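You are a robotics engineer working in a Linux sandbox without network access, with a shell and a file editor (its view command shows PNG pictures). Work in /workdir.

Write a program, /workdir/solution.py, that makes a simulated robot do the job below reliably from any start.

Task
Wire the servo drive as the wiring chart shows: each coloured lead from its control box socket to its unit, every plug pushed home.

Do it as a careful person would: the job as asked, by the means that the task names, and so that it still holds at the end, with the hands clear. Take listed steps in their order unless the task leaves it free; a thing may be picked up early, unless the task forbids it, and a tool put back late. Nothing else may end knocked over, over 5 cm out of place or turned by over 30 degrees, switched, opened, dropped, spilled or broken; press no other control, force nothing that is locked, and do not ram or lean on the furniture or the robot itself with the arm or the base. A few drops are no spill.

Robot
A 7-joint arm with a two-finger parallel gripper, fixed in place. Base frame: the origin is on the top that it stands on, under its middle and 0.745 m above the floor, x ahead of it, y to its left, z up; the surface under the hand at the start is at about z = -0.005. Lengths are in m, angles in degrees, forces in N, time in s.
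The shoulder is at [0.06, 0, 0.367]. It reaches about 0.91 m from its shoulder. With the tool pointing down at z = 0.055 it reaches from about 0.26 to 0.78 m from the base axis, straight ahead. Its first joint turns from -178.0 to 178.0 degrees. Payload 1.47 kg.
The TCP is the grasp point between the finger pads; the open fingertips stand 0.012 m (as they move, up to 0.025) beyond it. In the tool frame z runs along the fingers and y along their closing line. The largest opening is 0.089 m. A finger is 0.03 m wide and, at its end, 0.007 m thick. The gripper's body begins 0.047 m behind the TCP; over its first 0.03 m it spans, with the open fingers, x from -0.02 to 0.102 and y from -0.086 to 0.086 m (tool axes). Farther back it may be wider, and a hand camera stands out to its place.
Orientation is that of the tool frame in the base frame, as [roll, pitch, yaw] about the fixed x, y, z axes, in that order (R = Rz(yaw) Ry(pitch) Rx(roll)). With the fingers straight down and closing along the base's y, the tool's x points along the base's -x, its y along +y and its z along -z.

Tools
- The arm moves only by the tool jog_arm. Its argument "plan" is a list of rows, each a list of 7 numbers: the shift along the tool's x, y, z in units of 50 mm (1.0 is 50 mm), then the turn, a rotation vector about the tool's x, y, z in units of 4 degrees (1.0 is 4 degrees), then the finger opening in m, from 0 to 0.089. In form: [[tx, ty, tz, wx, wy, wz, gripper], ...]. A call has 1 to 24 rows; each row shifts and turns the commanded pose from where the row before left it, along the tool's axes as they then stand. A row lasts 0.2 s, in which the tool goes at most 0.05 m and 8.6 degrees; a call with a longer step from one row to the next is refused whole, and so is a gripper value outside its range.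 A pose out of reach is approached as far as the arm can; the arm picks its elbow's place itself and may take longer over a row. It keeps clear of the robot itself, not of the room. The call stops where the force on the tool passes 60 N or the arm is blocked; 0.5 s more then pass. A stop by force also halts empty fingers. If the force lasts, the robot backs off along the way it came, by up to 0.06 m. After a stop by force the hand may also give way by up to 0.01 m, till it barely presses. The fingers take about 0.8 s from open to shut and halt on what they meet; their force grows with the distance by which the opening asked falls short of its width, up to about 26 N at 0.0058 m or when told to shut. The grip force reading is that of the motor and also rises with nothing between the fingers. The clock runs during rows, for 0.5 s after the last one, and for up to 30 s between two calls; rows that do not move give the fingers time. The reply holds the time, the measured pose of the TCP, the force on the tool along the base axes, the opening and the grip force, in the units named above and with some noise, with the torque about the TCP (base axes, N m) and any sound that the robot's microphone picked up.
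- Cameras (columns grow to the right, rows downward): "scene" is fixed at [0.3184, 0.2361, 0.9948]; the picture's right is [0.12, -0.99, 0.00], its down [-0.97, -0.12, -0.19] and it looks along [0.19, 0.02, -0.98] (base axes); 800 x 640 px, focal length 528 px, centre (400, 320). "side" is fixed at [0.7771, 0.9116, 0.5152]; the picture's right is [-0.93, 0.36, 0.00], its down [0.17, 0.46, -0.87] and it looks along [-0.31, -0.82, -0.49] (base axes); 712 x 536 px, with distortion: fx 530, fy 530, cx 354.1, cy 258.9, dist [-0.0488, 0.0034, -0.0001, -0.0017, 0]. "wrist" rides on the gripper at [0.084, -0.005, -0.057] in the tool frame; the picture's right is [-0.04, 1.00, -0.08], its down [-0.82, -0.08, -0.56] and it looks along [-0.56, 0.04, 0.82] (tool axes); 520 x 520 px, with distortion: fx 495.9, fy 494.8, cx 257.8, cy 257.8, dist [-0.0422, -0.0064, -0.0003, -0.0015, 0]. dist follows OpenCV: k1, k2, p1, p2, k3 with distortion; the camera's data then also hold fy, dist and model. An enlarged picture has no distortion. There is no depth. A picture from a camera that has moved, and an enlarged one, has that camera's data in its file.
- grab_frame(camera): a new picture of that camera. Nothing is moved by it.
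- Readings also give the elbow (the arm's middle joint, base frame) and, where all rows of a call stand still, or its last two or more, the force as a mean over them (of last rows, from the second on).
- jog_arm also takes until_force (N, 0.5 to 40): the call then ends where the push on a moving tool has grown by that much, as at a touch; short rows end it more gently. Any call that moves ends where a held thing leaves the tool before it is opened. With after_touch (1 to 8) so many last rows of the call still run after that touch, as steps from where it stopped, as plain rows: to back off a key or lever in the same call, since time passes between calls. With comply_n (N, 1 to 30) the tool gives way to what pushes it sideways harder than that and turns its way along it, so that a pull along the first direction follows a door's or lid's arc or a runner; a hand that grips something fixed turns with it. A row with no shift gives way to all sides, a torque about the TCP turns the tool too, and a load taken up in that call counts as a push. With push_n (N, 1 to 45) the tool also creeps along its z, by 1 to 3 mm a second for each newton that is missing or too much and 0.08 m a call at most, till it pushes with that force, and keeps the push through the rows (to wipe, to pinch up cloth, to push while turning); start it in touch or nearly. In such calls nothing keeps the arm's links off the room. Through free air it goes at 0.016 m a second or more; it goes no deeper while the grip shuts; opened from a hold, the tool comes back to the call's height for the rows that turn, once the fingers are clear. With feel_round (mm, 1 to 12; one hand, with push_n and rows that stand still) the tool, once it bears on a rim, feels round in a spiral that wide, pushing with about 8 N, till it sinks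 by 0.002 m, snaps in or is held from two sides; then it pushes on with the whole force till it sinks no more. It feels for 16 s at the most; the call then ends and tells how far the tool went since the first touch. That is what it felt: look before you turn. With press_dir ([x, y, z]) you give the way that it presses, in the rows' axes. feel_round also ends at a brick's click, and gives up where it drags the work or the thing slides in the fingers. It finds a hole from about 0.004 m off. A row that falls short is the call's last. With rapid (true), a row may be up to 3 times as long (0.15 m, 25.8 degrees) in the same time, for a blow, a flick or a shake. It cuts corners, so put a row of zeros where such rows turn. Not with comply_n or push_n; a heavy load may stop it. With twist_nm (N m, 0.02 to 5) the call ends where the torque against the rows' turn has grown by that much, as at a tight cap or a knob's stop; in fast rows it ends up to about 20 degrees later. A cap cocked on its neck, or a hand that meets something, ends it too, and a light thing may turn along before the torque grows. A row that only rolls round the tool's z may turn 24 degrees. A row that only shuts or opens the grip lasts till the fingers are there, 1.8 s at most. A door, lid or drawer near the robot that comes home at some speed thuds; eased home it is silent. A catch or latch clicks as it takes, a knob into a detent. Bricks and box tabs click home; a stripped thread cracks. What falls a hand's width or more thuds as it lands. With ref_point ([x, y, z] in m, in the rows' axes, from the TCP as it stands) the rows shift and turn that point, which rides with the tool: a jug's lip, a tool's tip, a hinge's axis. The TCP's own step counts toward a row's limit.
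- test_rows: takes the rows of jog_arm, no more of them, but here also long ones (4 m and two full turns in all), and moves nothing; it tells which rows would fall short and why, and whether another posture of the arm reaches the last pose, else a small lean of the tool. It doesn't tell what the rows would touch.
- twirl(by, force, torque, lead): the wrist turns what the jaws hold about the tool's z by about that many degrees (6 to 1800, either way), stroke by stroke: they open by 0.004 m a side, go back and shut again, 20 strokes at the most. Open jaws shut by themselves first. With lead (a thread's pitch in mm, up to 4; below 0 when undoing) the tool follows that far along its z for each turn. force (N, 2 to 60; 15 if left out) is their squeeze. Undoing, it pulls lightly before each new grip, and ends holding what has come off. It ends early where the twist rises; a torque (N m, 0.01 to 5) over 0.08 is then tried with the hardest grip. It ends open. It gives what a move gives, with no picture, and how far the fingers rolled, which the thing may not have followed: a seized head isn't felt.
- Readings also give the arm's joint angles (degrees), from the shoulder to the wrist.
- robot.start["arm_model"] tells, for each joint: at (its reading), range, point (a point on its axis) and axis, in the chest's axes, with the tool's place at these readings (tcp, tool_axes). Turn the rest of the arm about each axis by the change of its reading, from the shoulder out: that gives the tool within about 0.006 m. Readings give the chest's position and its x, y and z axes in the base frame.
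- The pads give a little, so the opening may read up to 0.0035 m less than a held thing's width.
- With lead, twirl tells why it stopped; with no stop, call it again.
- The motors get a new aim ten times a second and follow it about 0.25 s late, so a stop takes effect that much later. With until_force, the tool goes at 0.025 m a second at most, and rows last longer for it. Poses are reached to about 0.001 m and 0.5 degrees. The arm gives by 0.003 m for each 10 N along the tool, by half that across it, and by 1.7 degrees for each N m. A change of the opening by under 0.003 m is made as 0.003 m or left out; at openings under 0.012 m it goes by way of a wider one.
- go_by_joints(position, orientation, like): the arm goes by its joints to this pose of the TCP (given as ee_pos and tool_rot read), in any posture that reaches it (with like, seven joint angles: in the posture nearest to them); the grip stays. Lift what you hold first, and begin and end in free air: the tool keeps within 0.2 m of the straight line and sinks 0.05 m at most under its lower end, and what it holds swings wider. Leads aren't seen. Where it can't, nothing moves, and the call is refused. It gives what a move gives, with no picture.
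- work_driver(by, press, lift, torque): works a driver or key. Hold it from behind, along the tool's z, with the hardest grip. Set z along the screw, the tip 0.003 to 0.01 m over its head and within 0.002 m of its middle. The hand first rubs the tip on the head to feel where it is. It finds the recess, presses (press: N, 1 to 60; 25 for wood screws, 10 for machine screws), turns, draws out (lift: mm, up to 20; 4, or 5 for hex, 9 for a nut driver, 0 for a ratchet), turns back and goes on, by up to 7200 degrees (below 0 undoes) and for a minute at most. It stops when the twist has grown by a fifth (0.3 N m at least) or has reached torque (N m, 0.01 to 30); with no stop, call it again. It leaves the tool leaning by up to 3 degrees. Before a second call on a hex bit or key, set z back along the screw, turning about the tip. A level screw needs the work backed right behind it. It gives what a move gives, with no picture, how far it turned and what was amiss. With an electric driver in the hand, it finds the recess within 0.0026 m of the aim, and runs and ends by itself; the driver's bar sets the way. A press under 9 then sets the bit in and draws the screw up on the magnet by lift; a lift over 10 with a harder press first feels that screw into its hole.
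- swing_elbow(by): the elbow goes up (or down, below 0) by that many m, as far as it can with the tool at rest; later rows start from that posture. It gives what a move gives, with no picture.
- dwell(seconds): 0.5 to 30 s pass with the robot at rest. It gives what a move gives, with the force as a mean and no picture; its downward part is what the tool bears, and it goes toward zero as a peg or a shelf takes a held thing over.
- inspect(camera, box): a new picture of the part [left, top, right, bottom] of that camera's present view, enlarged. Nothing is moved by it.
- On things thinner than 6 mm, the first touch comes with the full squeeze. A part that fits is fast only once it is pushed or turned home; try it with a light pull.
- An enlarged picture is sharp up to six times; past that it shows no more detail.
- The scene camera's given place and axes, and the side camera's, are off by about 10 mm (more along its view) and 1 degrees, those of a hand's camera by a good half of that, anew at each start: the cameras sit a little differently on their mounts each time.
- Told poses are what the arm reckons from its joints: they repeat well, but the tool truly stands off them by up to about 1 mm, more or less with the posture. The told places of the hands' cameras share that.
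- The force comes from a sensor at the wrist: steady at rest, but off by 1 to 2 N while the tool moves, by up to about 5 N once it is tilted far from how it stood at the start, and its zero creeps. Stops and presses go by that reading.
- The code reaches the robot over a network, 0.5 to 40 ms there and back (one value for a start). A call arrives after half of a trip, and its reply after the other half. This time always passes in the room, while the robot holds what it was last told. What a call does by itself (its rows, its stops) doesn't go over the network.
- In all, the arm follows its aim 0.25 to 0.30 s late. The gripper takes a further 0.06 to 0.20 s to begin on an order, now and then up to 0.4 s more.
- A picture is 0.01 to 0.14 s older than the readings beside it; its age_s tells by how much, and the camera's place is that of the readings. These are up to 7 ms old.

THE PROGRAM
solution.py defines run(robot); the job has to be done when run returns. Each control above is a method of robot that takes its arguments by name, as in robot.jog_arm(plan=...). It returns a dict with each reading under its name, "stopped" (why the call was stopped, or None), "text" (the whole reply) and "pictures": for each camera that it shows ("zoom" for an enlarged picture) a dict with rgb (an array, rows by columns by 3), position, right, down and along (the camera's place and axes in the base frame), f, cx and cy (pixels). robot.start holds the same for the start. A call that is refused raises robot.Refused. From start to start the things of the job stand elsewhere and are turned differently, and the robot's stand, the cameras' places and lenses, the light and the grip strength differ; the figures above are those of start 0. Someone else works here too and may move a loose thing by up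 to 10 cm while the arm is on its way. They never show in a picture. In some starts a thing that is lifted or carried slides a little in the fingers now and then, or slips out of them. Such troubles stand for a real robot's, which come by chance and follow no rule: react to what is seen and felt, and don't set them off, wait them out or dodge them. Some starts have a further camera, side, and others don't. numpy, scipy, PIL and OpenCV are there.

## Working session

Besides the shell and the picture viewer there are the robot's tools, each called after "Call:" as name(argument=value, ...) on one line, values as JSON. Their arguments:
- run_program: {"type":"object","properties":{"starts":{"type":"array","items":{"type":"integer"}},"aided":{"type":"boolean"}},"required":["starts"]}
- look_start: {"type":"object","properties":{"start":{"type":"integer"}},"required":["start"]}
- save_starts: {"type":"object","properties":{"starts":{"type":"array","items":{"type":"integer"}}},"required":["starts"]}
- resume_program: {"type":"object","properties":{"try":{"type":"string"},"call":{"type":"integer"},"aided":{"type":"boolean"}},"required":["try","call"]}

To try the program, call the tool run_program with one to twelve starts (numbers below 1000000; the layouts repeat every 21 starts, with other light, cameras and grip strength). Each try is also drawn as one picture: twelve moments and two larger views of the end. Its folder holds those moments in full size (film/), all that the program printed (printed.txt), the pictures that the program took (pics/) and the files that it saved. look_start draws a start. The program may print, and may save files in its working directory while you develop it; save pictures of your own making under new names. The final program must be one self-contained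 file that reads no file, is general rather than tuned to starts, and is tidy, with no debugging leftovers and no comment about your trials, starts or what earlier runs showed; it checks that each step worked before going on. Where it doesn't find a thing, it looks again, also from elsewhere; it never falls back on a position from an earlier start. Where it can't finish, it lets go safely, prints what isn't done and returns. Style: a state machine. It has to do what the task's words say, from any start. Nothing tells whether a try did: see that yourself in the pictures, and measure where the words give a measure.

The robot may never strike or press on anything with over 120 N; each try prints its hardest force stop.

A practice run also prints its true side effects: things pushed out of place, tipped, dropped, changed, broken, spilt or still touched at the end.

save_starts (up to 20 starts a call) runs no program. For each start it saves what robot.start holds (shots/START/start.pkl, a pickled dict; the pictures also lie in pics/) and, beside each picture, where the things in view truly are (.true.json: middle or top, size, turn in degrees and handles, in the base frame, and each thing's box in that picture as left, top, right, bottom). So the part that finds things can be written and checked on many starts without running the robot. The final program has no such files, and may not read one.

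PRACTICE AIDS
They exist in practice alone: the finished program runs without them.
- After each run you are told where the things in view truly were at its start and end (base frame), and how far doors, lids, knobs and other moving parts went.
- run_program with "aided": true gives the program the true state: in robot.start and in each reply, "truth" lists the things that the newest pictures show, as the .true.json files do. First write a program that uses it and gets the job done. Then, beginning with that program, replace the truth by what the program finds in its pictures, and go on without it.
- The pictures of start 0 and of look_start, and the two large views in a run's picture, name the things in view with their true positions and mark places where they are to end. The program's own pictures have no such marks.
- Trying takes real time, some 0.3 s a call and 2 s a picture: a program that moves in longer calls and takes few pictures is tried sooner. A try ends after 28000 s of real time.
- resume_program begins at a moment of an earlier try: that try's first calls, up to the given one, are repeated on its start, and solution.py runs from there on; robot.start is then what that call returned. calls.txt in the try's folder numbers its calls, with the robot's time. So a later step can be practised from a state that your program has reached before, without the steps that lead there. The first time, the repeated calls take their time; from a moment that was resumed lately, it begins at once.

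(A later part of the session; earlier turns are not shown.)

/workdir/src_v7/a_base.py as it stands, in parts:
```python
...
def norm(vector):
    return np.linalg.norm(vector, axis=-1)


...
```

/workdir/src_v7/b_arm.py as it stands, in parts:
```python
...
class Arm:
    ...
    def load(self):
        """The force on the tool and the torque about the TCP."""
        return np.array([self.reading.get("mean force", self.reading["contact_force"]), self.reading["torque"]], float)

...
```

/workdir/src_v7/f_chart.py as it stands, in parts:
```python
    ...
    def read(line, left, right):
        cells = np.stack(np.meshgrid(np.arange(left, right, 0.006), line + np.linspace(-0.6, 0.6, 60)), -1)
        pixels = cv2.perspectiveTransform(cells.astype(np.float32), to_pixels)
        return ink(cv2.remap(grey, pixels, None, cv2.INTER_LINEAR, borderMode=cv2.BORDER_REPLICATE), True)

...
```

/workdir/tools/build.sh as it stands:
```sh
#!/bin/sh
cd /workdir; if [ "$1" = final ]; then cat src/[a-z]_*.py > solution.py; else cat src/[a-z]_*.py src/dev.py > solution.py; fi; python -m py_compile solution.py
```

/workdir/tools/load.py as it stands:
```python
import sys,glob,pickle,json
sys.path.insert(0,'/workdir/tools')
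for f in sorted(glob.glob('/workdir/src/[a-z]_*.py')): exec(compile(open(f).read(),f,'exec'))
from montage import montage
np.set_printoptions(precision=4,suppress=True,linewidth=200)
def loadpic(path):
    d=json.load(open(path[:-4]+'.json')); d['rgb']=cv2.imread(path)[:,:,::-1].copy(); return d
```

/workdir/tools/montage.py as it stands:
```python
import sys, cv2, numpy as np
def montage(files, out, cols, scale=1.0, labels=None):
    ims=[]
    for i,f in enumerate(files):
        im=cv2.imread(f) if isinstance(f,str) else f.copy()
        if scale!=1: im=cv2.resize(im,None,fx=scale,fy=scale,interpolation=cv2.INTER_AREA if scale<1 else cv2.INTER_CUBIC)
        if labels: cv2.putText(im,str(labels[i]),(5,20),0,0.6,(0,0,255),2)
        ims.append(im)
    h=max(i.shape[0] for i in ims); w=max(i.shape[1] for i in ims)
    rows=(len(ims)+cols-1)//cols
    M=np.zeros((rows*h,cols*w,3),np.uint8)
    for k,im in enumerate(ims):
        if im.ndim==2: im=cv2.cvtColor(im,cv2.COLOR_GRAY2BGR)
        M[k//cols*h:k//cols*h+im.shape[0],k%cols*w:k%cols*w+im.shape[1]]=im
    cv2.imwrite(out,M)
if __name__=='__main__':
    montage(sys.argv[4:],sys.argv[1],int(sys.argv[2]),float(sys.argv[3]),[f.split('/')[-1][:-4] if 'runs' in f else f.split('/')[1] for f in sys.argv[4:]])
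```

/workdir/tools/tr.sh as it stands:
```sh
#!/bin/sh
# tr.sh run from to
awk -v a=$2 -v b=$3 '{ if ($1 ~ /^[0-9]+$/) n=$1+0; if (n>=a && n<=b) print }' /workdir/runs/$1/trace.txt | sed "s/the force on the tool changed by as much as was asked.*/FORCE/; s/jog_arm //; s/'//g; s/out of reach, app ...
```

View /tmp/m.png

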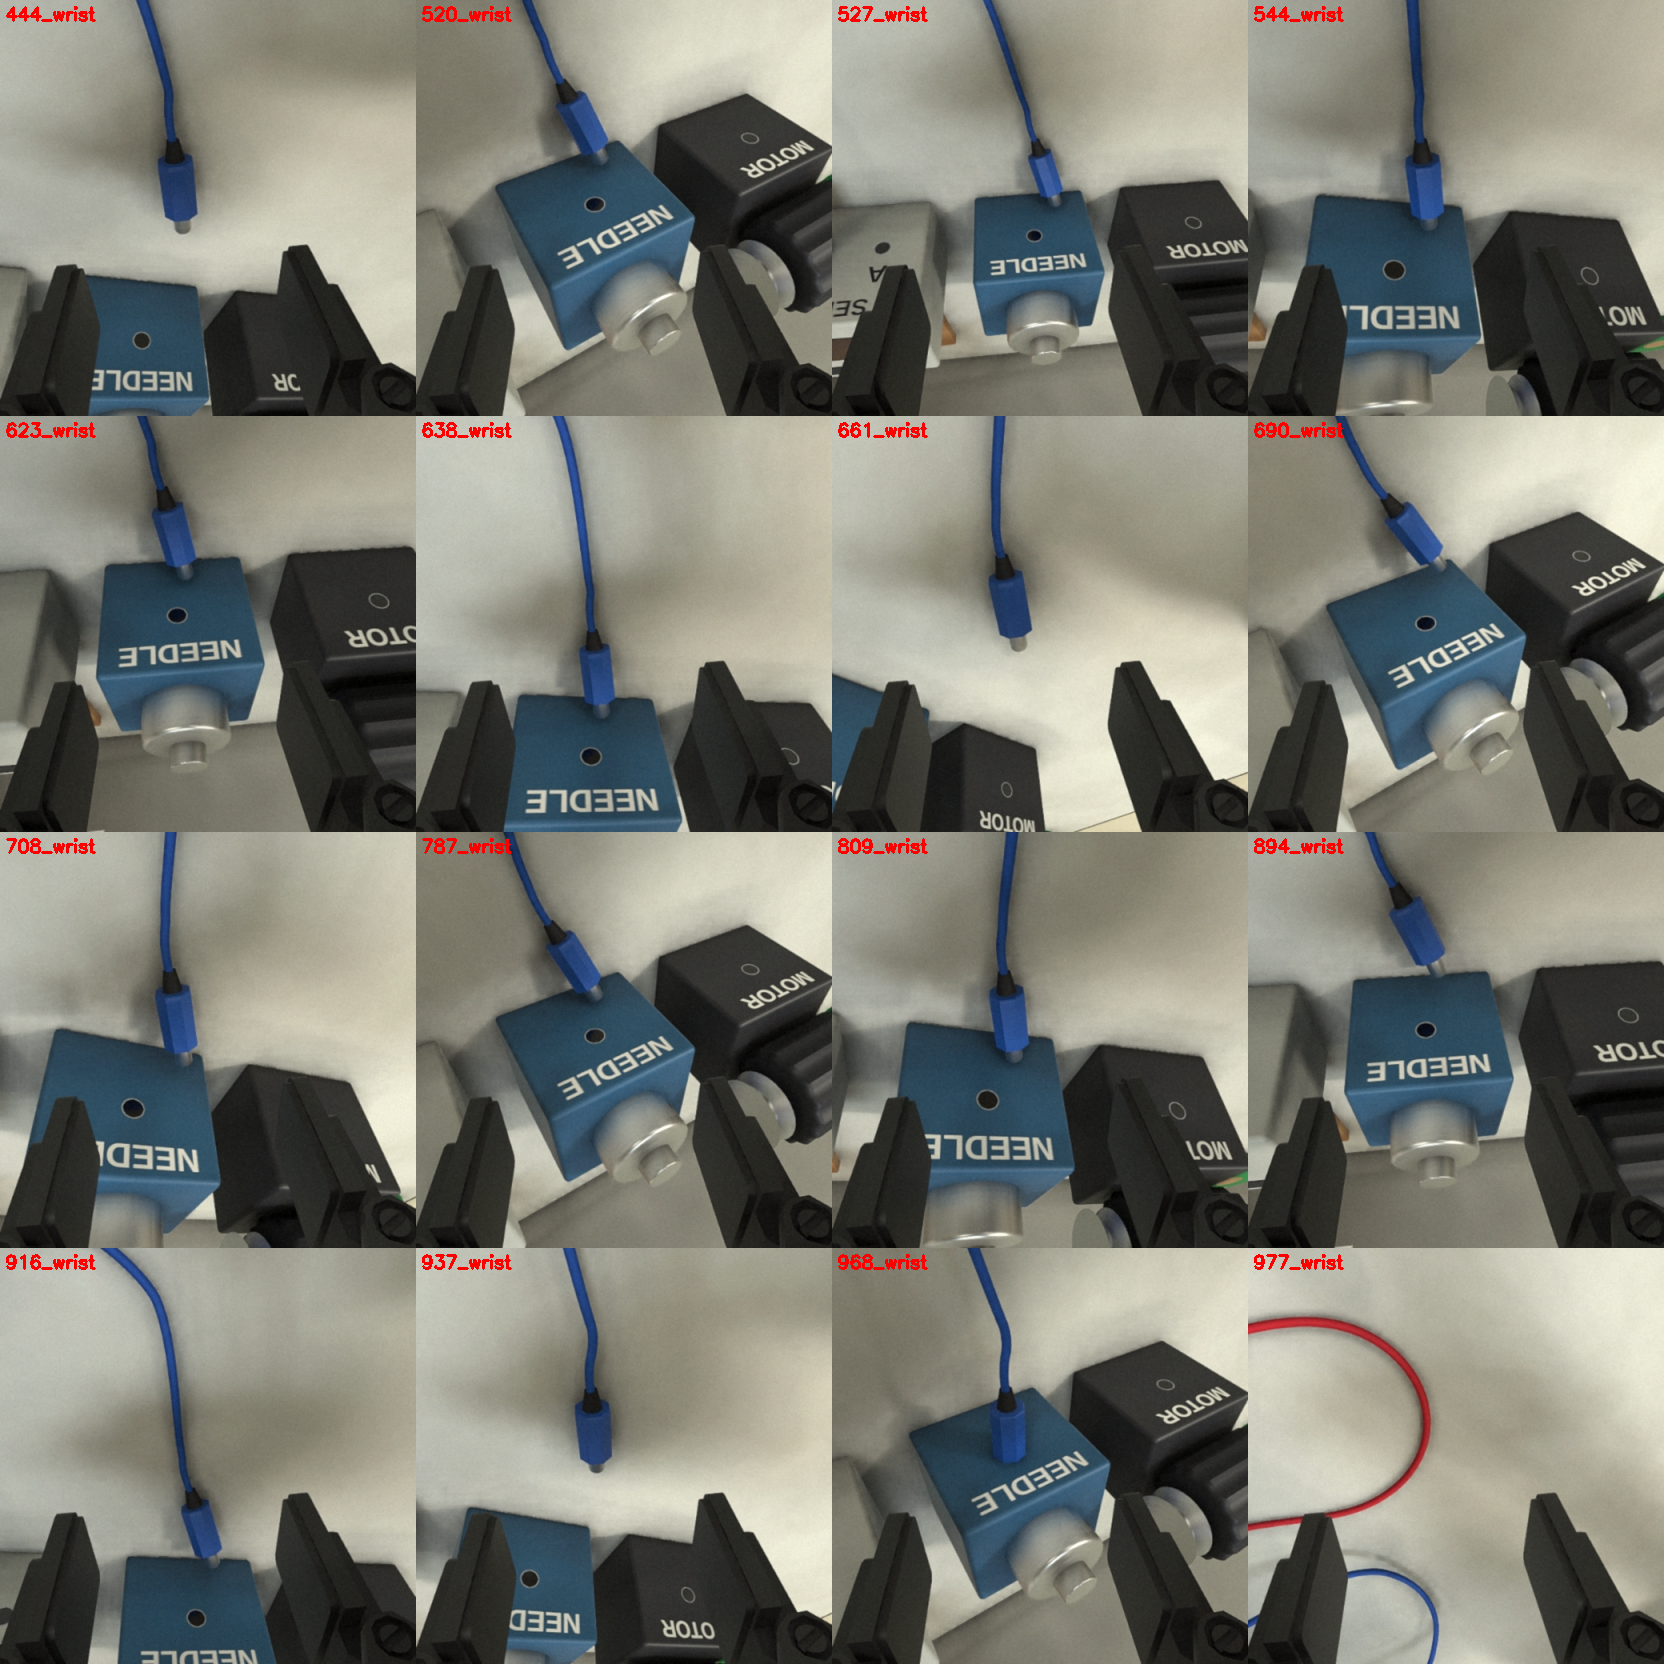

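```bash
cd /workdir && grep -n test_rows runs/028_start1009/calls.txt | tr '\n' ';'; sed -n 405,432p runs/028_start1009/calls.txt | tr '\n' ';'; cat tools/held.py tools/dev_tilt.py | head -70
cat > solution.py <<'EOF'
import numpy as np
def run(robot):
    s = robot.start
    print({k: s[k] for k in ('ee_pos', 'tool_rot', 'grip_width', 'contact_force', 'joint angles')})
    r = robot.grab_frame(camera='wrist')
    for t in r['truth']:
        if 'blue plug' in t['name']: print(t)
    r = robot.grab_frame(camera='side')
    p = r['pictures']['side']
    d = np.array(s['ee_pos']) - [0, 0, 0.02] - p['position']
    u = p['cx'] + p['f'] * (d @ p['right']) / (d @ p['along']); v = p['cy'] + p['f'] * (d @ p['down']) / (d @ p['along'])
    robot.inspect(camera='side', box=[int(u - 60), int(v - 45), int(u + 60), int(v + 45)])
EOF
python - <<'EOF'
import json,glob,numpy as np
rows=[]
for d in sorted(glob.glob('/workdir/shots/*')):
    th={}
    for f in glob.glob(d+'/pics/*.true.json'):
        for t in json.load(open(f))['things']: th[(t['name'],tuple(t.get('centre',[])))]=t
    for c in 'red blue green yellow'.split():
        P=[t for t in th.values() if t['name']==c+' plug']; L=[t for t in th.values() if t['name']==c+' lead']
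        if len(P)==2 and L:
            m=np.array(L[0]['centre']); a,b=(np.array(p['centre']) for p in P)
            rows.append((round(np.linalg.norm(m-a)+np.linalg.norm(m-b),3),d.split('/')[-1],c,[p['tilt'] for p in P],round(L[0]['top_z']-min(a[2],b[2]),3)))
rows.sort(); print(len(rows)); print(*rows[:14],sep='\n')
print([r for r in rows if max(abs(t-90) for t in r[3])>1 or r[4]>0.012])
EOF
```

```text
99:99 199.0 s test_rows;139:139 278.8 s test_rows;181:181 356.6 s test_rows;243:243 492.2 s test_rows;361:361 819.7 s test_rows;397:397 883.0 s test_rows;494:494 1035.5 s test_rows;608:608 1221.7 s test_rows;655:655 1301.3 s test_rows;754:754 1453.4 s test_rows;880:880 1657.2 s test_rows;942:942 1796.5 s test_rows;981:981 1867.2 s test_rows;405 899.7 s jog_arm;406 901.2 s jog_arm;407 902.6 s jog_arm;408 903.9 s jog_arm;409 905.2 s jog_arm;410 906.6 s jog_arm;411 908.1 s jog_arm;412 909.5 s jog_arm;413 910.6 s jog_arm;414 911.8 s jog_arm;415 913.0 s jog_arm;416 915.3 s jog_arm;417 916.4 s jog_arm;418 918.0 s jog_arm;419 919.3 s jog_arm;420 920.9 s jog_arm;421 922.2 s jog_arm;422 923.6 s jog_arm;423 925.1 s jog_arm;424 926.7 s jog_arm;425 929.2 s jog_arm;426 930.3 s jog_arm;427 931.9 s jog_arm;428 933.2 s jog_arm;429 934.5 s jog_arm;430 935.9 s jog_arm;431 937.2 s jog_arm;432 938.8 s jog_arm;# collects pictures of held plugs with the truth
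exec(open('/workdir/tools/load.py').read())
rows=[]
for f in sorted(glob.glob('/workdir/runs/0[1-9]*/kept.pkl')):
    K=pickle.load(open(f,'rb')); d=f.split('/')[-2]
    TT=[k for k in K if k['tag']=='table']
    if not TT or int(d[:3])<12: continue
    for k in K:
        if k['tag'] in('gripped','carried') and k['plug'] is not None and 'picture' in k:
            P=Pose(**k['pose']); T=[t for t in k['truth'] if t['name']==k['colour']+' plug']
            if not T: continue
            t=min(T,key=lambda t:norm(np.array(t['centre'])-P.at))
            if norm(np.array(t['centre'])-P.at)>.04: continue
            rows.append({**k,'truth':t,'run':d,'z':TT[-1]['z'],'sockets':TT[-1]['sockets'],'row':TT[-1]['row']})
pickle.dump(rows,open('/tmp/held.pkl','wb'))
print(len(rows),sorted(Counter(r['truth']['tilt'] for r in rows if r['tag']=='gripped').items()))
for r in rows:
    t=r['truth'];P=Pose(**r['pose'])
    if abs(t['tilt']-90)>5 or r['run']=='018_start39' and r['n']<200: print(r['run'],r['n'],r['tag'],r['colour'],t['tilt'],t['size'],round(wrap(t['yaw']+90-P.heading)),(P.local(t['centre'])*1000).round(1),round(P.lean),round(P.roll),round(1000*(t['centre'][2]-r['z']),1))


# ---- development only
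import pickle, time, traceback
np.set_printoptions(precision=4, suppress=True, linewidth=200)
class Spy:
    def __init__(s, robot):
        s._r = robot; s.start = robot.start; s.Refused = robot.Refused; s.n = 0; s.log = []; s.f = open('trace.txt', 'w'); s.truth = robot.start.get('truth', []); s.kept = [dict(tag='start', n=-1, start={**robot.start, 'pictures': {'wrist': robot.start['pictures']['wrist']}})]; s.presses = []
    def note(s, *a):
        print(*a, file=s.f, flush=True)
    def __getattr__(s, name):
        def call(**kw):
            r = getattr(s._r, name)(**kw); s.n += 1
            skip = ('t:', 'ee_pos', 'tool_rot', 'contact_force', 'torque:', 'grip_width', 'gripper_force', 'joint', 'elbow', 'chest', 'taken', 'mean force')
            extra = [l[:110] for l in r['text'].split('\n') if not l.startswith(skip)]
            opts = {k: (len(v) if k == 'plan' else v) for k, v in kw.items() if k not in ('press_dir', 'like', 'position', 'orientation')}
            s.note(' ', s.n, name, opts, *([r['t'], r['ee_pos'], r['tool_rot'], 'F', r['contact_force'], 'g', r['grip_width'], 'q', [round(q) for q in r['joint angles']]] if 'ee_pos' in r else []), extra)
            s.log.append(dict(n=s.n, name=name, kw=kw, reply={k: v for k, v in r.items() if k != 'pictures'}))
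            if r['pictures'] and 'truth' in r: s.truth = r['truth']
            return r
        return call
    def table_z(s):
        return [t['foot_top_z'][0] for t in s.truth if 'plug' in t['name']][:3]
    def keep(s, tag, job, view):
        m = job.move
        s.kept.append(dict(tag=tag, n=s.n, colour=m.colour, socket=m.socket, pose=vars(job.arm.pose), grip=vars(m.grip), way=[vars(p) for p in m.way + m.homes[:1]], plug=m.plug and (m.plug.frame.origin, m.plug.frame.heading, m.plug.length), width=job.arm.width, err=job.arm.camera_error, truth=s.truth, picture=view.picture))
    def tilted(s, job, home):
        th = TH[len(job.seated)] * (job.move.socket not in s.__dict__.setdefault('tried', set()))
        s.tried.add(job.move.socket)
        print(' tilt', th, 'socket', job.move.socket, end=' ')
        piv = job.sockets[job.move.socket] - BODY * job.row.axes[1] * (th > 0)
        turned = replace(home, lean=home.lean + th)
        return turned.placing(home.local(piv), piv)
    def pressed(s, job, push, pin):
        arm, home, A = job.arm, job.target, job.row.axes
        f, t = arm.load - job.no_load
        m = t - np.cross(arm.pose.axes @ pin, f)
        s.presses.append((push, *((arm.pose.world(pin) - home.world(pin)) @ A.T * 1000).round(1), *(f @ A.T).round(1), *(m @ A.T)[[0, 2]].round(2), round(arm.pose.lean - home.lean, 1), round(arm.pose.heading - home.heading, 1), arm.width * 1000))
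    def inserted(s, job):
        s.note('INSERT', s.n, job.move.colour, job.move.socket, 'roll', job.move.homes[0].roll, 'first', np.array(s.presses[0][1:4]), 'end', np.array(s.presses[-1])[[1, 2, 3, 9, 10]], 'max', -min(p[5] for p in s.presses), job.arm.sounds)
        s.note(np.array(s.presses)); s.presses = []
        if 'snap' not in job.arm.sounds: print('no snap', s.n, job.move.colour, job.move.socket)
    def side(s, tag):
        if 'side' in s.start['pictures']:
            cv2.imwrite(f'side{s.n:04d}.png', s.grab_frame(camera='side')['pictures']['side']['rgb'][:, :, ::-1])
    def draw(s, job, table, views):
        places = grid(job.row.world([0, -0.19, job.room.table - job.row.origin[2]]), job.row.axes[0], -job.row.axes[1], 0.84, 0.56, 0.0015)
        im = np.zeros(places.shape, np.uint8); best = np.full(places.shape[:2], np.inf)
        for view, hand in views:
            off = np.where(view.shows(places) & ~view.marks(places, hand), norm(view.project(places) - view.centre), np.inf)
            im[off < best] = view.sample(places)[off < best]; best = np.minimum(best, off)
553
(np.float64(0.084), '2085', 'green', [90, 90], np.float64(0.01))
(np.float64(0.084), '27', 'green', [90, 90], np.float64(0.01))
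(np.float64(0.087), '2022', 'green', [90, 90], np.float64(0.01))
(np.float64(0.11), '2043', 'green', [90, 90], np.float64(0.01))
(np.float64(0.111), '6', 'green', [90, 90], np.float64(0.01))
(np.float64(0.125), '2064', 'green', [90, 90], np.float64(0.01))
(np.float64(0.13), '2001', 'green', [90, 90], np.float64(0.01))
(np.float64(0.203), '2007', 'blue', [90, 90], np.float64(0.0))
(np.float64(0.204), '2028', 'blue', [90, 90], np.float64(0.0))
(np.float64(0.204), '2032', 'blue', [90, 90], np.float64(0.0))
(np.float64(0.204), '2053', 'blue', [90, 90], np.float64(0.0))
(np.float64(0.204), '2074', 'blue', [90, 90], np.float64(0.0))
(np.float64(0.204), '2095', 'blue', [90, 90], np.float64(0.0))
(np.float64(0.204), '37', 'blue', [90, 90], np.float64(0.0))
[(np.float64(0.233), '2011', 'green', [88, 90], np.float64(0.001)), (np.float64(0.234), '16', 'green', [88, 90], np.float64(0.001)), (np.float64(0.234), '2095', 'green', [88, 90], np.float64(0.001)), (np.float64(0.235), '2032', 'green', [88, 90], np.float64(0.001)), (np.float64(0.235), '2074', 'green', [88, 90], np.float64(0.001)), (np.float64(0.235), '37', 'green', [88, 90], np.float64(0.001)), (np.float64(0.236), '2049', 'red', [88, 90], np.float64(0.001)), (np.float64(0.236), '2053', 'green', [88, 90], np.float64(0.001)), (np.float64(0.237), '2007', 'red', [88, 90], np.float64(0.001)), (np.float64(0.237), '2028', 'red', [88, 90], np.float64(0.001)), (np.float64(0.239), '2020', 'red', [90, 87], np.float64(0.002)), (np.float64(0.239), '2041', 'red', [90, 87], np.float64(0.002)), (np.float64(0.239), '2083', 'red', [90, 87], np.float64(0.002)), (np.float64(0.239), '2091', 'red', [88, 90], np.float64(0.001)), (np.float64(0.239), '25', 'red', [90, 87], np.float64(0.002)), (np.float64(0.239), '33', 'red', [88, 90], np.float64(0.001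)), (np.float64(0.239), '4', 'red', [90, 87], np.float64(0.002)), (np.float64(0.24), '12', 'red', [88, 90], np.float64(0.001)), (np.float64(0.24), '2062', 'red', [90, 87], np.float64(0.002)), (np.float64(0.24), '2070', 'red', [88, 90], np.float64(0.001)), (np.float64(0.255), '2031', 'blue', [90, 87], np.float64(0.001)), (np.float64(0.256), '2094', 'blue', [90, 88], np.float64(0.001)), (np.float64(0.258), '2019', 'yellow', [86, 90], np.float64(0.003)), (np.float64(0.258), '2040', 'yellow', [86, 90], np.float64(0.003)), (np.float64(0.258), '2061', 'yellow', [86, 90], np.float64(0.003)), (np.float64(0.258), '2073', 'blue', [90, 87], np.float64(0.001)), (np.float64(0.258), '2082', 'yellow', [86, 90], np.float64(0.003)), (np.float64(0.258), '24', 'yellow', [86, 90], np.float64(0.003)), (np.float64(0.258), '3', 'yellow', [86, 90], np.float64(0.002)), (np.float64(0.259), '15', 'blue', [90, 87], np.float64(0.001)), (np.float64(0.262), '2010', 'blue', [90, 87], np.float64(0.001)), (np.float64(0.262), '36', 'blue', [90, 88], np.float64(0.001)), (np.float64(0.263), '13', 'blue', [90, 88], np.float64(0.001)), (np.float64(0.263), '34', 'blue', [90, 88], np.float64(0.001)), (np.float64(0.264), '2050', 'blue', [90, 88], np.float64(0.001)), (np.float64(0.264), '2052', 'blue', [90, 88], np.float64(0.001)), (np.float64(0.264), '2092', 'blue', [90, 88], np.float64(0.001)), (np.float64(0.265), '2008', 'blue', [90, 88], np.float64(0.001)), (np.float64(0.265), '2029', 'blue', [90, 88], np.float64(0.001)), (np.float64(0.265), '2071', 'blue', [90, 88], np.float64(0.001))]
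```

Call:
resume_program(try="028_start1009", call=395, aided=true)

```text
start 1009: the program ran to its end; ended at 876 s after 3 calls; force stops 0; side effects: the hand isn't clear of drive green lead a; picture: runs/036_start1009/film.png
truly, at the start (base frame, m): red lead middle [0.221, -0.541, -0.002]; red plug middle [0.324, -0.446, 0.004], turned -67.0 degrees; red plug middle [0.318, -0.588, 0.004], turned -72.0 degrees; blue lead middle [0.237, -0.254, -0.002]; blue plug middle [0.311, -0.164, 0.004], turned -54.0 degrees; blue plug middle [0.35, -0.245, 0.004], turned -62.0 degrees; green lead middle [0.192, -0.435, -0.002]; green plug middle [0.25, -0.35, 0.004], turned -53.0 degrees; green plug middle [0.284, -0.378, 0.004], turned -34.0 degrees; yellow lead middle [0.195, -0.67, -0.002]; yellow plug middle [0.296, -0.684, 0.004], turned -134.0 degrees; yellow plug middle [0.272, -0.765, 0.004], turned -118.0 degrees
truly, at the end (base frame, m): red lead middle [0.219, -0.543, -0.002]; red plug middle [0.32, -0.451, 0.004], turned -69.0 degrees; red plug middle [0.318, -0.588, 0.004], turned -74.0 degrees; blue lead middle [0.237, -0.254, -0.002]; blue plug middle [0.311, -0.164, 0.004], turned -54.0 degrees; blue plug middle [0.35, -0.245, 0.004], turned -62.0 degrees; green lead middle [0.191, -0.435, -0.002]; green plug middle [0.249, -0.344, 0.004], turned -50.0 degrees; green plug middle [0.281, -0.378, 0.004], turned -33.0 degrees; yellow lead middle [0.152, -0.625, 0.011]; yellow plug middle [0.014, -0.517, 0.004], turned 38.0 degrees; yellow plug middle [0.329, -0.628, 0.04], turned -94.0 degrees; wiring chart middle [0.539, -0.578, 0.21], turned -89.0 degrees
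{'ee_pos': [0.2591, -0.2974, 0.0231], 'tool_rot': [179.7, 11.6, -161.6], 'grip_width': 0.0241, 'contact_force': [-0.4, -0.8, 3.4], 'joint angles': [-87.0, 29.6, 23.6, 150.2, 6.0, 1.5, 89.3]}
{'name': 'blue plug', 'centre': [0.311, -0.164, 0.004], 'size': [0.016, 0.016, 0.051], 'yaw': -54.0, 'tilt': 90, 'foot_top_z': [-0.005, 0.012]}
{'name': 'blue plug', 'centre': [0.35, -0.245, 0.004], 'size': [0.016, 0.016, 0.051], 'yaw': -62.0, 'tilt': 90, 'foot_top_z': [-0.005, 0.012]}
```

Call:
resume_program(try="028_start1009", call=401, aided=true)

```text
start 1009: the program ran to its end; ended at 889 s after 3 calls; force stops 0; side effects: drive blue lead is still touched; picture: runs/037_start1009/film.png
truly, at the start (base frame, m): red lead middle [0.221, -0.541, -0.002]; red plug middle [0.324, -0.446, 0.004], turned -67.0 degrees; red plug middle [0.318, -0.588, 0.004], turned -72.0 degrees; blue lead middle [0.237, -0.254, -0.002]; blue plug middle [0.311, -0.164, 0.004], turned -54.0 degrees; blue plug middle [0.35, -0.245, 0.004], turned -62.0 degrees; green lead middle [0.192, -0.435, -0.002]; green plug middle [0.25, -0.35, 0.004], turned -53.0 degrees; green plug middle [0.284, -0.378, 0.004], turned -34.0 degrees; yellow lead middle [0.195, -0.67, -0.002]; yellow plug middle [0.296, -0.684, 0.004], turned -134.0 degrees; yellow plug middle [0.272, -0.765, 0.004], turned -118.0 degrees
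truly, at the end (base frame, m): red lead middle [0.219, -0.543, -0.002]; red plug middle [0.32, -0.451, 0.004], turned -69.0 degrees; red plug middle [0.318, -0.588, 0.004], turned -74.0 degrees; blue lead middle [0.288, -0.232, 0.013]; blue plug middle [0.339, -0.117, 0.004], turned -40.0 degrees; blue plug middle [0.362, -0.21, 0.008], turned -1.0 degrees; green lead middle [0.191, -0.435, -0.002]; green plug middle [0.249, -0.344, 0.004], turned -50.0 degrees; green plug middle [0.281, -0.378, 0.004], turned -33.0 degrees; yellow lead middle [0.152, -0.625, 0.011]; yellow plug middle [0.014, -0.517, 0.004], turned 38.0 degrees; yellow plug middle [0.329, -0.628, 0.04], turned -94.0 degrees; wiring chart middle [0.539, -0.578, 0.21], turned -89.0 degrees
{'ee_pos': [0.3196, -0.3009, 0.0573], 'tool_rot': [154.5, 10.6, 171.0], 'grip_width': 0.0033, 'contact_force': [0.5, -0.5, 0.6], 'joint angles': [-91.0, 33.4, 30.5, 131.3, 11.7, 35.0, 113.5]}
{'name': 'blue plug', 'centre': [0.339, -0.117, 0.004], 'size': [0.016, 0.016, 0.051], 'yaw': -40.0, 'tilt': 90, 'foot_top_z': [-0.005, 0.012]}
{'name': 'blue plug', 'centre': [0.362, -0.21, 0.008], 'size': [0.016, 0.016, 0.051], 'yaw': -1.0, 'tilt': 74, 'foot_top_z': [-0.009, 0.024]}
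```

```bash
cd /workdir && tools/build.sh; python tools/held.py | cut -c1-200 | head -40; cat tools/tip.py; python - <<'EOF'
exec(open('/workdir/tools/load.py').read())
R=pickle.load(open('/tmp/held.pkl','rb'))
R.sort(key=lambda r:-abs(r['truth']['tilt']-90))
S=R[:6]+R[40::len(R)//7][:6]
montage([np.ascontiguousarray(r['picture']['rgb'][150:500,90:440,::-1]) for r in S],'/tmp/m.png',4,1.2,[f"{r['run']} {r['tag']} t{r['truth']['tilt']} l{r['pose']['lean']:.0f}" for r in S])
EOF
```

```text
754 [(84, 2), (86, 1), (87, 2), (88, 8), (89, 7), (90, 354), (94, 1), (100, 3), (102, 2)]
013_start10 145 gripped blue 84 [0.017, 0.017, 0.052] 0 [-5.2 -0.2 21.2] 12 0 8.7
013_start10 181 gripped blue 84 [0.017, 0.017, 0.052] 0 [-6.4 -0.1 21.3] 12 0 8.7
018_start39 65 gripped yellow 90 [0.016, 0.016, 0.05] 1 [-7.5 -0.2 21.6] 12 0 8.0
018_start39 70 carried yellow 90 [0.016, 0.016, 0.05] 1 [-7.5 -0.3 21.8] 12 -25 42.0
018_start39 105 gripped yellow 90 [0.016, 0.016, 0.05] 0 [-7.2  0.2 19.6] 4 0 8.0
018_start39 110 carried yellow 90 [0.016, 0.016, 0.05] 0 [-7.8 -0.6 19.6] 4 0 43.0
018_start39 165 gripped green 90 [0.016, 0.016, 0.05] -179 [-5.8  0.  22.2] 12 0 8.0
018_start39 170 carried green 90 [0.016, 0.016, 0.05] -180 [-5.1 -0.1 22.3] 12 -25 43.0
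018_start39 207 gripped green 102 [0.016, 0.016, 0.05] 180 [-5.8  0.6 16.2] 4 0 11.0
018_start39 212 carried green 102 [0.016, 0.016, 0.05] -179 [-5.5 -0.  16.5] 4 0 45.0
018_start39 393 gripped green 100 [0.016, 0.016, 0.05] 179 [-5.3 -0.3 16.4] 4 0 10.0
018_start39 398 carried green 100 [0.016, 0.016, 0.05] -180 [-5.4 -0.2 16.2] 4 0 44.0
018_start39 572 gripped green 100 [0.016, 0.016, 0.05] 180 [-6.1  0.2 17.6] 4 0 10.0
018_start39 577 carried green 100 [0.016, 0.016, 0.05] -179 [-6.8 -0.1 17.1] 4 0 45.0
019_start19 71 carried yellow 101 [0.017, 0.017, 0.052] 0 [-7.6  0.2 22.2] 24 -25 47.3
019_start19 153 carried yellow 98 [0.017, 0.017, 0.052] 0 [-7.8  0.  19.6] 12 0 45.3
019_start19 256 carried blue 98 [0.017, 0.017, 0.052] 0 [-7.8  0.1 19.5] 12 0 46.3
019_start19 360 carried blue 101 [0.017, 0.017, 0.052] 0 [-6.8 -0.4 22.3] 24 25 47.3
019_start19 516 carried red 106 [0.017, 0.017, 0.052] 0 [-8.8 -0.1 18.3] 20 0 48.3
019_start19 671 carried red 104 [0.017, 0.017, 0.052] -179 [-7.7  0.1 23. ] 28 25 47.3
019_start19 821 carried green 81 [0.017, 0.017, 0.052] 0 [-5.9 -0.1 24.1] 9 -25 47.3
019_start27 69 carried blue 102 [0.016, 0.016, 0.05] 0 [-8.8  0.1 19.1] 16 0 45.7
019_start27 240 carried blue 98 [0.016, 0.016, 0.05] 1 [-7.6  0.1 24.7] 27 0 44.7
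019_start27 342 carried red 98 [0.016, 0.016, 0.05] 0 [-8.7 -0.  19.1] 12 0 45.7
019_start27 482 carried red 101 [0.016, 0.016, 0.05] 0 [-5.9 -0.4 22.4] 24 25 44.7
019_start27 562 carried yellow 105 [0.016, 0.016, 0.05] 0 [-10.   -0.3  23.8] 28 -25 44.7
019_start27 738 carried yellow 106 [0.016, 0.016, 0.05] 0 [-9.   0.4 19.8] 20 0 47.7
019_start27 943 carried green 81 [0.016, 0.016, 0.05] 0 [-8.  -0.2 22.1] 2 -25 44.7
019_start39 67 carried yellow 101 [0.016, 0.016, 0.05] -1 [-7.4 -0.7 22.5] 24 -25 44.9
019_start39 255 carried yellow 98 [0.016, 0.016, 0.05] 0 [-8.9 -0.4 19.9] 12 0 44.9
019_start39 357 carried blue 98 [0.016, 0.016, 0.05] 0 [-7.7 -0.7 19.3] 12 0 45.9
019_start39 462 carried blue 101 [0.016, 0.016, 0.05] 1 [-7.3 -0.4 22.2] 24 25 44.9
019_start39 767 carried green 104 [0.016, 0.016, 0.05] 0 [-5.  -0.7 21.3] 28 -25 44.9
019_start39 905 carried green 106 [0.016, 0.016, 0.05] 0 [-7.3  0.1 18.5] 20 0 46.9
019_start39 1097 carried red 80 [0.016, 0.016, 0.05] 0 [-8.6 -0.4 19.2] -6 0 42.9
020_start19 68 carried yellow 101 [0.017, 0.017, 0.052] 0 [-7.6  0.4 22.5] 24 -25 46.2
020_start19 147 carried yellow 98 [0.017, 0.017, 0.052] 1 [-9.7 -0.3 19.5] 12 0 46.2
020_start19 219 carried blue 98 [0.017, 0.017, 0.052] 0 [-8.9 -0.2 19.7] 12 0 46.2
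020_start19 291 carried blue 101 [0.017, 0.017, 0.052] 1 [-8.9  0.4 22.6] 24 25 47.2
import sys,pickle,glob
exec(open('/workdir/tools/load.py').read())
for d in sys.argv[1:]:
    K=pickle.load(open(f'{d}/kept.pkl','rb'))
    T0=[k for k in K if k['tag']=='table'][-1]; row=Frame(**T0['row']); print(d,'row',row,'table',T0['z'],'robot',row.local([0,0,0]))
    for k in K:
        if k['tag'] in('carried','seated'):
            P=Pose(**k['pose'])
            T=[t for t in k['truth'] if t['name'].startswith(k['colour']) and 'plug' in t['name']]
            t=min(T,key=lambda t:norm(np.array(t['centre'])-P.at))
            c=(np.array(t['centre'])-T0['sockets'][k['socket']])@row.axes.T*1000
            print('  ',k['n'],k['tag'].ljust(8),k['colour'].ljust(7),k['socket'],c.round(1),'yaw',round((t['yaw']-row.heading+45)%90-45,1),'tilt',t['tilt'],'hand',round(P.heading-row.heading,1),round(P.lean,1),round(P.roll,1),'inhand',(P.local(t['centre'])*1000).round(1),k['width'])
```

View /tmp/m.png

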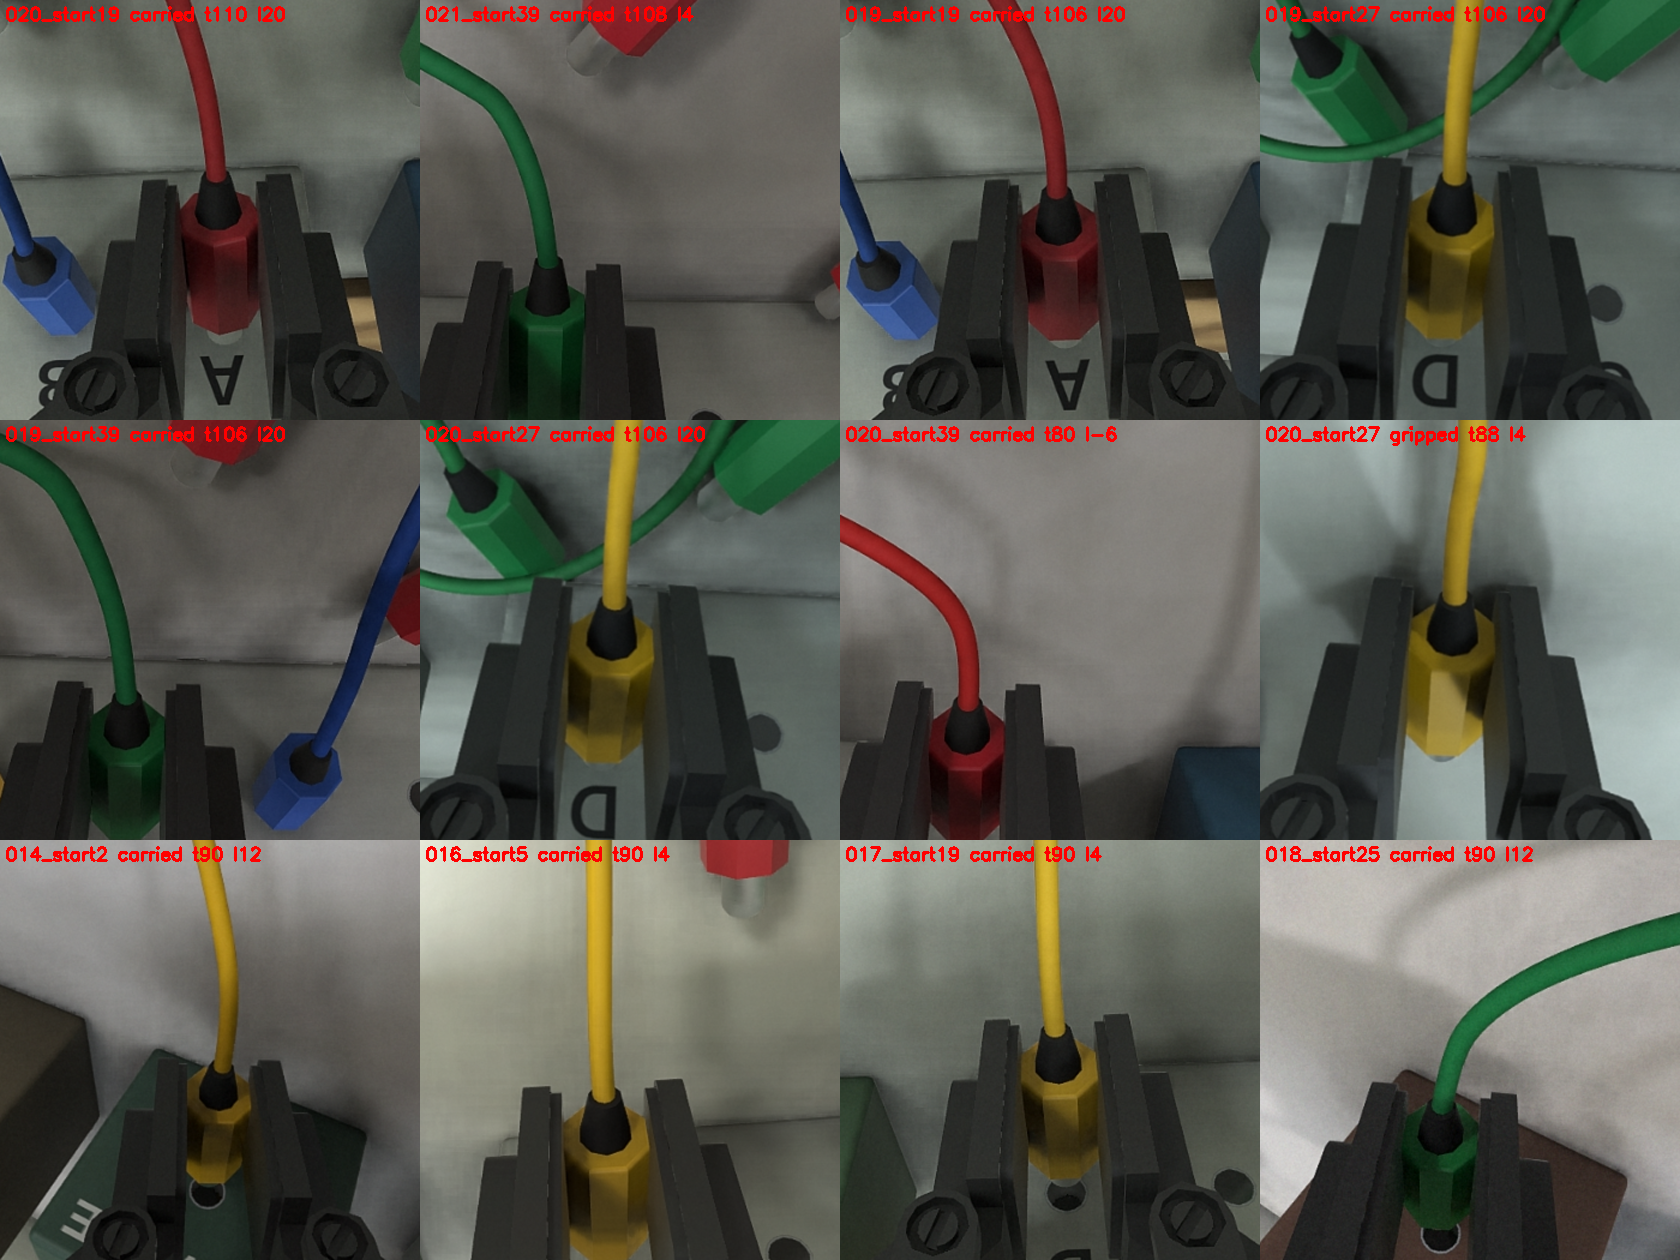

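```bash
cd /workdir && ls runs/029_start1014/*.png | xargs -n1 basename | tr '\n' ' '; tools/tr.sh 029_start1014 448 464 200; python - <<'EOF'
exec(open('/workdir/tools/load.py').read())
d='/workdir/runs/029_start1014/'
K=pickle.load(open(d+'kept.pkl','rb'))
ims=[];lab=[]
for k in K:
    if k['tag']=='trouble' and k['n'] in (325,372,461,488,565,692,709):
        ims.append(cv2.resize(np.ascontiguousarray(k['picture']['rgb'][:,:,::-1]),(400,400))); lab.append(k['n'])
P=sorted(glob.glob(d+'plan*.png'))
for f in P:
    if int(f[-8:-4])>370 and (int(f[-8:-4])<470 or int(f[-8:-4])>715):
        ims.append(cv2.imread(f)[:, 160:]); lab.append(f[-8:-4])
montage(ims,'/tmp/m.png',4,1,lab)
EOF
```

```text
film.png plan0044.png plan0054.png plan0093.png plan0128.png plan0151.png plan0192.png plan0234.png plan0276.png plan0315.png plan0337.png plan0362.png plan0383.png plan0407.png plan0447.png plan0474.png plan0500.png plan0526.png plan0551.png plan0577.png plan0604.png plan0630.png plan0656.png plan0679.png plan0704.png plan0720.png plan0730.png plan0752.png side0325.png side0372.png side0461.png side0488.png side0514.png side0538.png side0565.png side0591.png side0618.png side0643.png side0667.png side0692.png side0709.png side0721.png   448 {plan: 23} 911.3 [0.5313, -0.3951, 0.093] [-179.9, 0.2, -16.1] F [-0.1, 0.4, 0.3] g 0.06 q [-24, 48, -20, 90, 20, 46, -36] []
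  449 grab_frame {camera: wrist} []
STATE pick green None
  450 {plan: 5} 913.0 [0.5289, -0.3953, 0.0679] [180.0, 0.0, -11.9] F [-0.3, 0.3, 0.3] g 0.0176 q [-25, 50, -18, 90, 20, 43, -40] []
  451 {plan: 13, until_force: 4} 916.2 [0.5285, -0.3955, 0.0187] [180.0, 0.0, -11.9] F [-0.1, 0.1, 0.3] g 0.0176 q [-27, 56, -16, 88, 21, 39, -41] []
  452 {plan: 3} 917.4 [0.5285, -0.3955, 0.0177] [180.0, 0.0, -11.9] F [0.0, 0.4, 0.6] g 0.0176 q [-27, 57, -16, 88, 21, 39, -41] []
  453 {plan: 3} 918.5 [0.5299, -0.3957, 0.0175] [180.0, 0.0, -11.9] F [-0.1, 0.5, 0.2] g 0.0176 q [-27, 57, -16, 87, 21, 39, -41] []
  454 {plan: 3} 919.7 [0.5306, -0.3968, 0.0188] [180.0, 0.0, -11.9] F [-0.3, 0.2, 0.1] g 0.0176 q [-27, 57, -16, 87, 21, 39, -41] []
  455 {plan: 3} 920.8 [0.5298, -0.3954, 0.0175] [180.0, 0.0, -11.9] F [-0.1, 0.1, 0.2] g 0.0176 q [-27, 57, -16, 87, 21, 39, -41] []
  456 {plan: 3} 922.2 [0.529, -0.3961, 0.0175] [180.0, 0.0, -11.9] F [-0.1, 0.2, 0.4] g 0.0029 q [-27, 57, -16, 87, 21, 39, -41] []
STATE lay_out green None
  457 {plan: 1, until_force: 5.0} 923.0 [0.5291, -0.3962, 0.0232] [180.0, 0.1, -11.9] F [-0.2, 0.3, -0.2] g 0.0029 q [-27, 56, -16, 88, 21, 40, -41] []
  458 {plan: 3, until_force: 5.0} 925.7 [0.5812, -0.4004, 0.0275] [180.0, 0.2, -16.1] F [-0.4, 0.2, -0.3] g 0.0029 q [-26, 63, -17, 72, 20, 48, -32] []
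  459 {plan: 5, until_force: 5.0} 929.9 [0.581, -0.4003, 0.118] [179.9, 0.2, -16.2] F [-0.3, -0.1, 0.1] g 0.0029 q [-24, 53, -20, 75, 20, 55, -32] []
  460 {plan: 5, until_force: 5.0} 933.1 [0.5337, -0.3699, 0.1175] [-179.6, -0.3, -38.4] F [2.4, 0.4, -1.3] g 0.0029 q [-17, 44, -25, 95, 24, 47, -14] [stopped in row 5: FORCE
TROUBLE the lead has caught on something
  461 grab_frame {camera: wrist} []
  462 grab_frame {camera: side} []
STATE recover green None
  463 {plan: 1} 934.0 [0.5333, -0.3706, 0.1176] [-180.0, -0.3, -37.9] F [3.3, 0.2, -1.3] g 0.0032 q [-17, 44, -25, 95, 24, 47, -15] []
  464 {plan: 5, until_force: 5.0} 938.5 [0.5298, -0.3841, 0.0213] [-179.9, 0.3, -11.7] F [0.3, 0.1, 0.1] g 0.0029 q [-26, 55, -16, 90, 21, 39, -40] []
```

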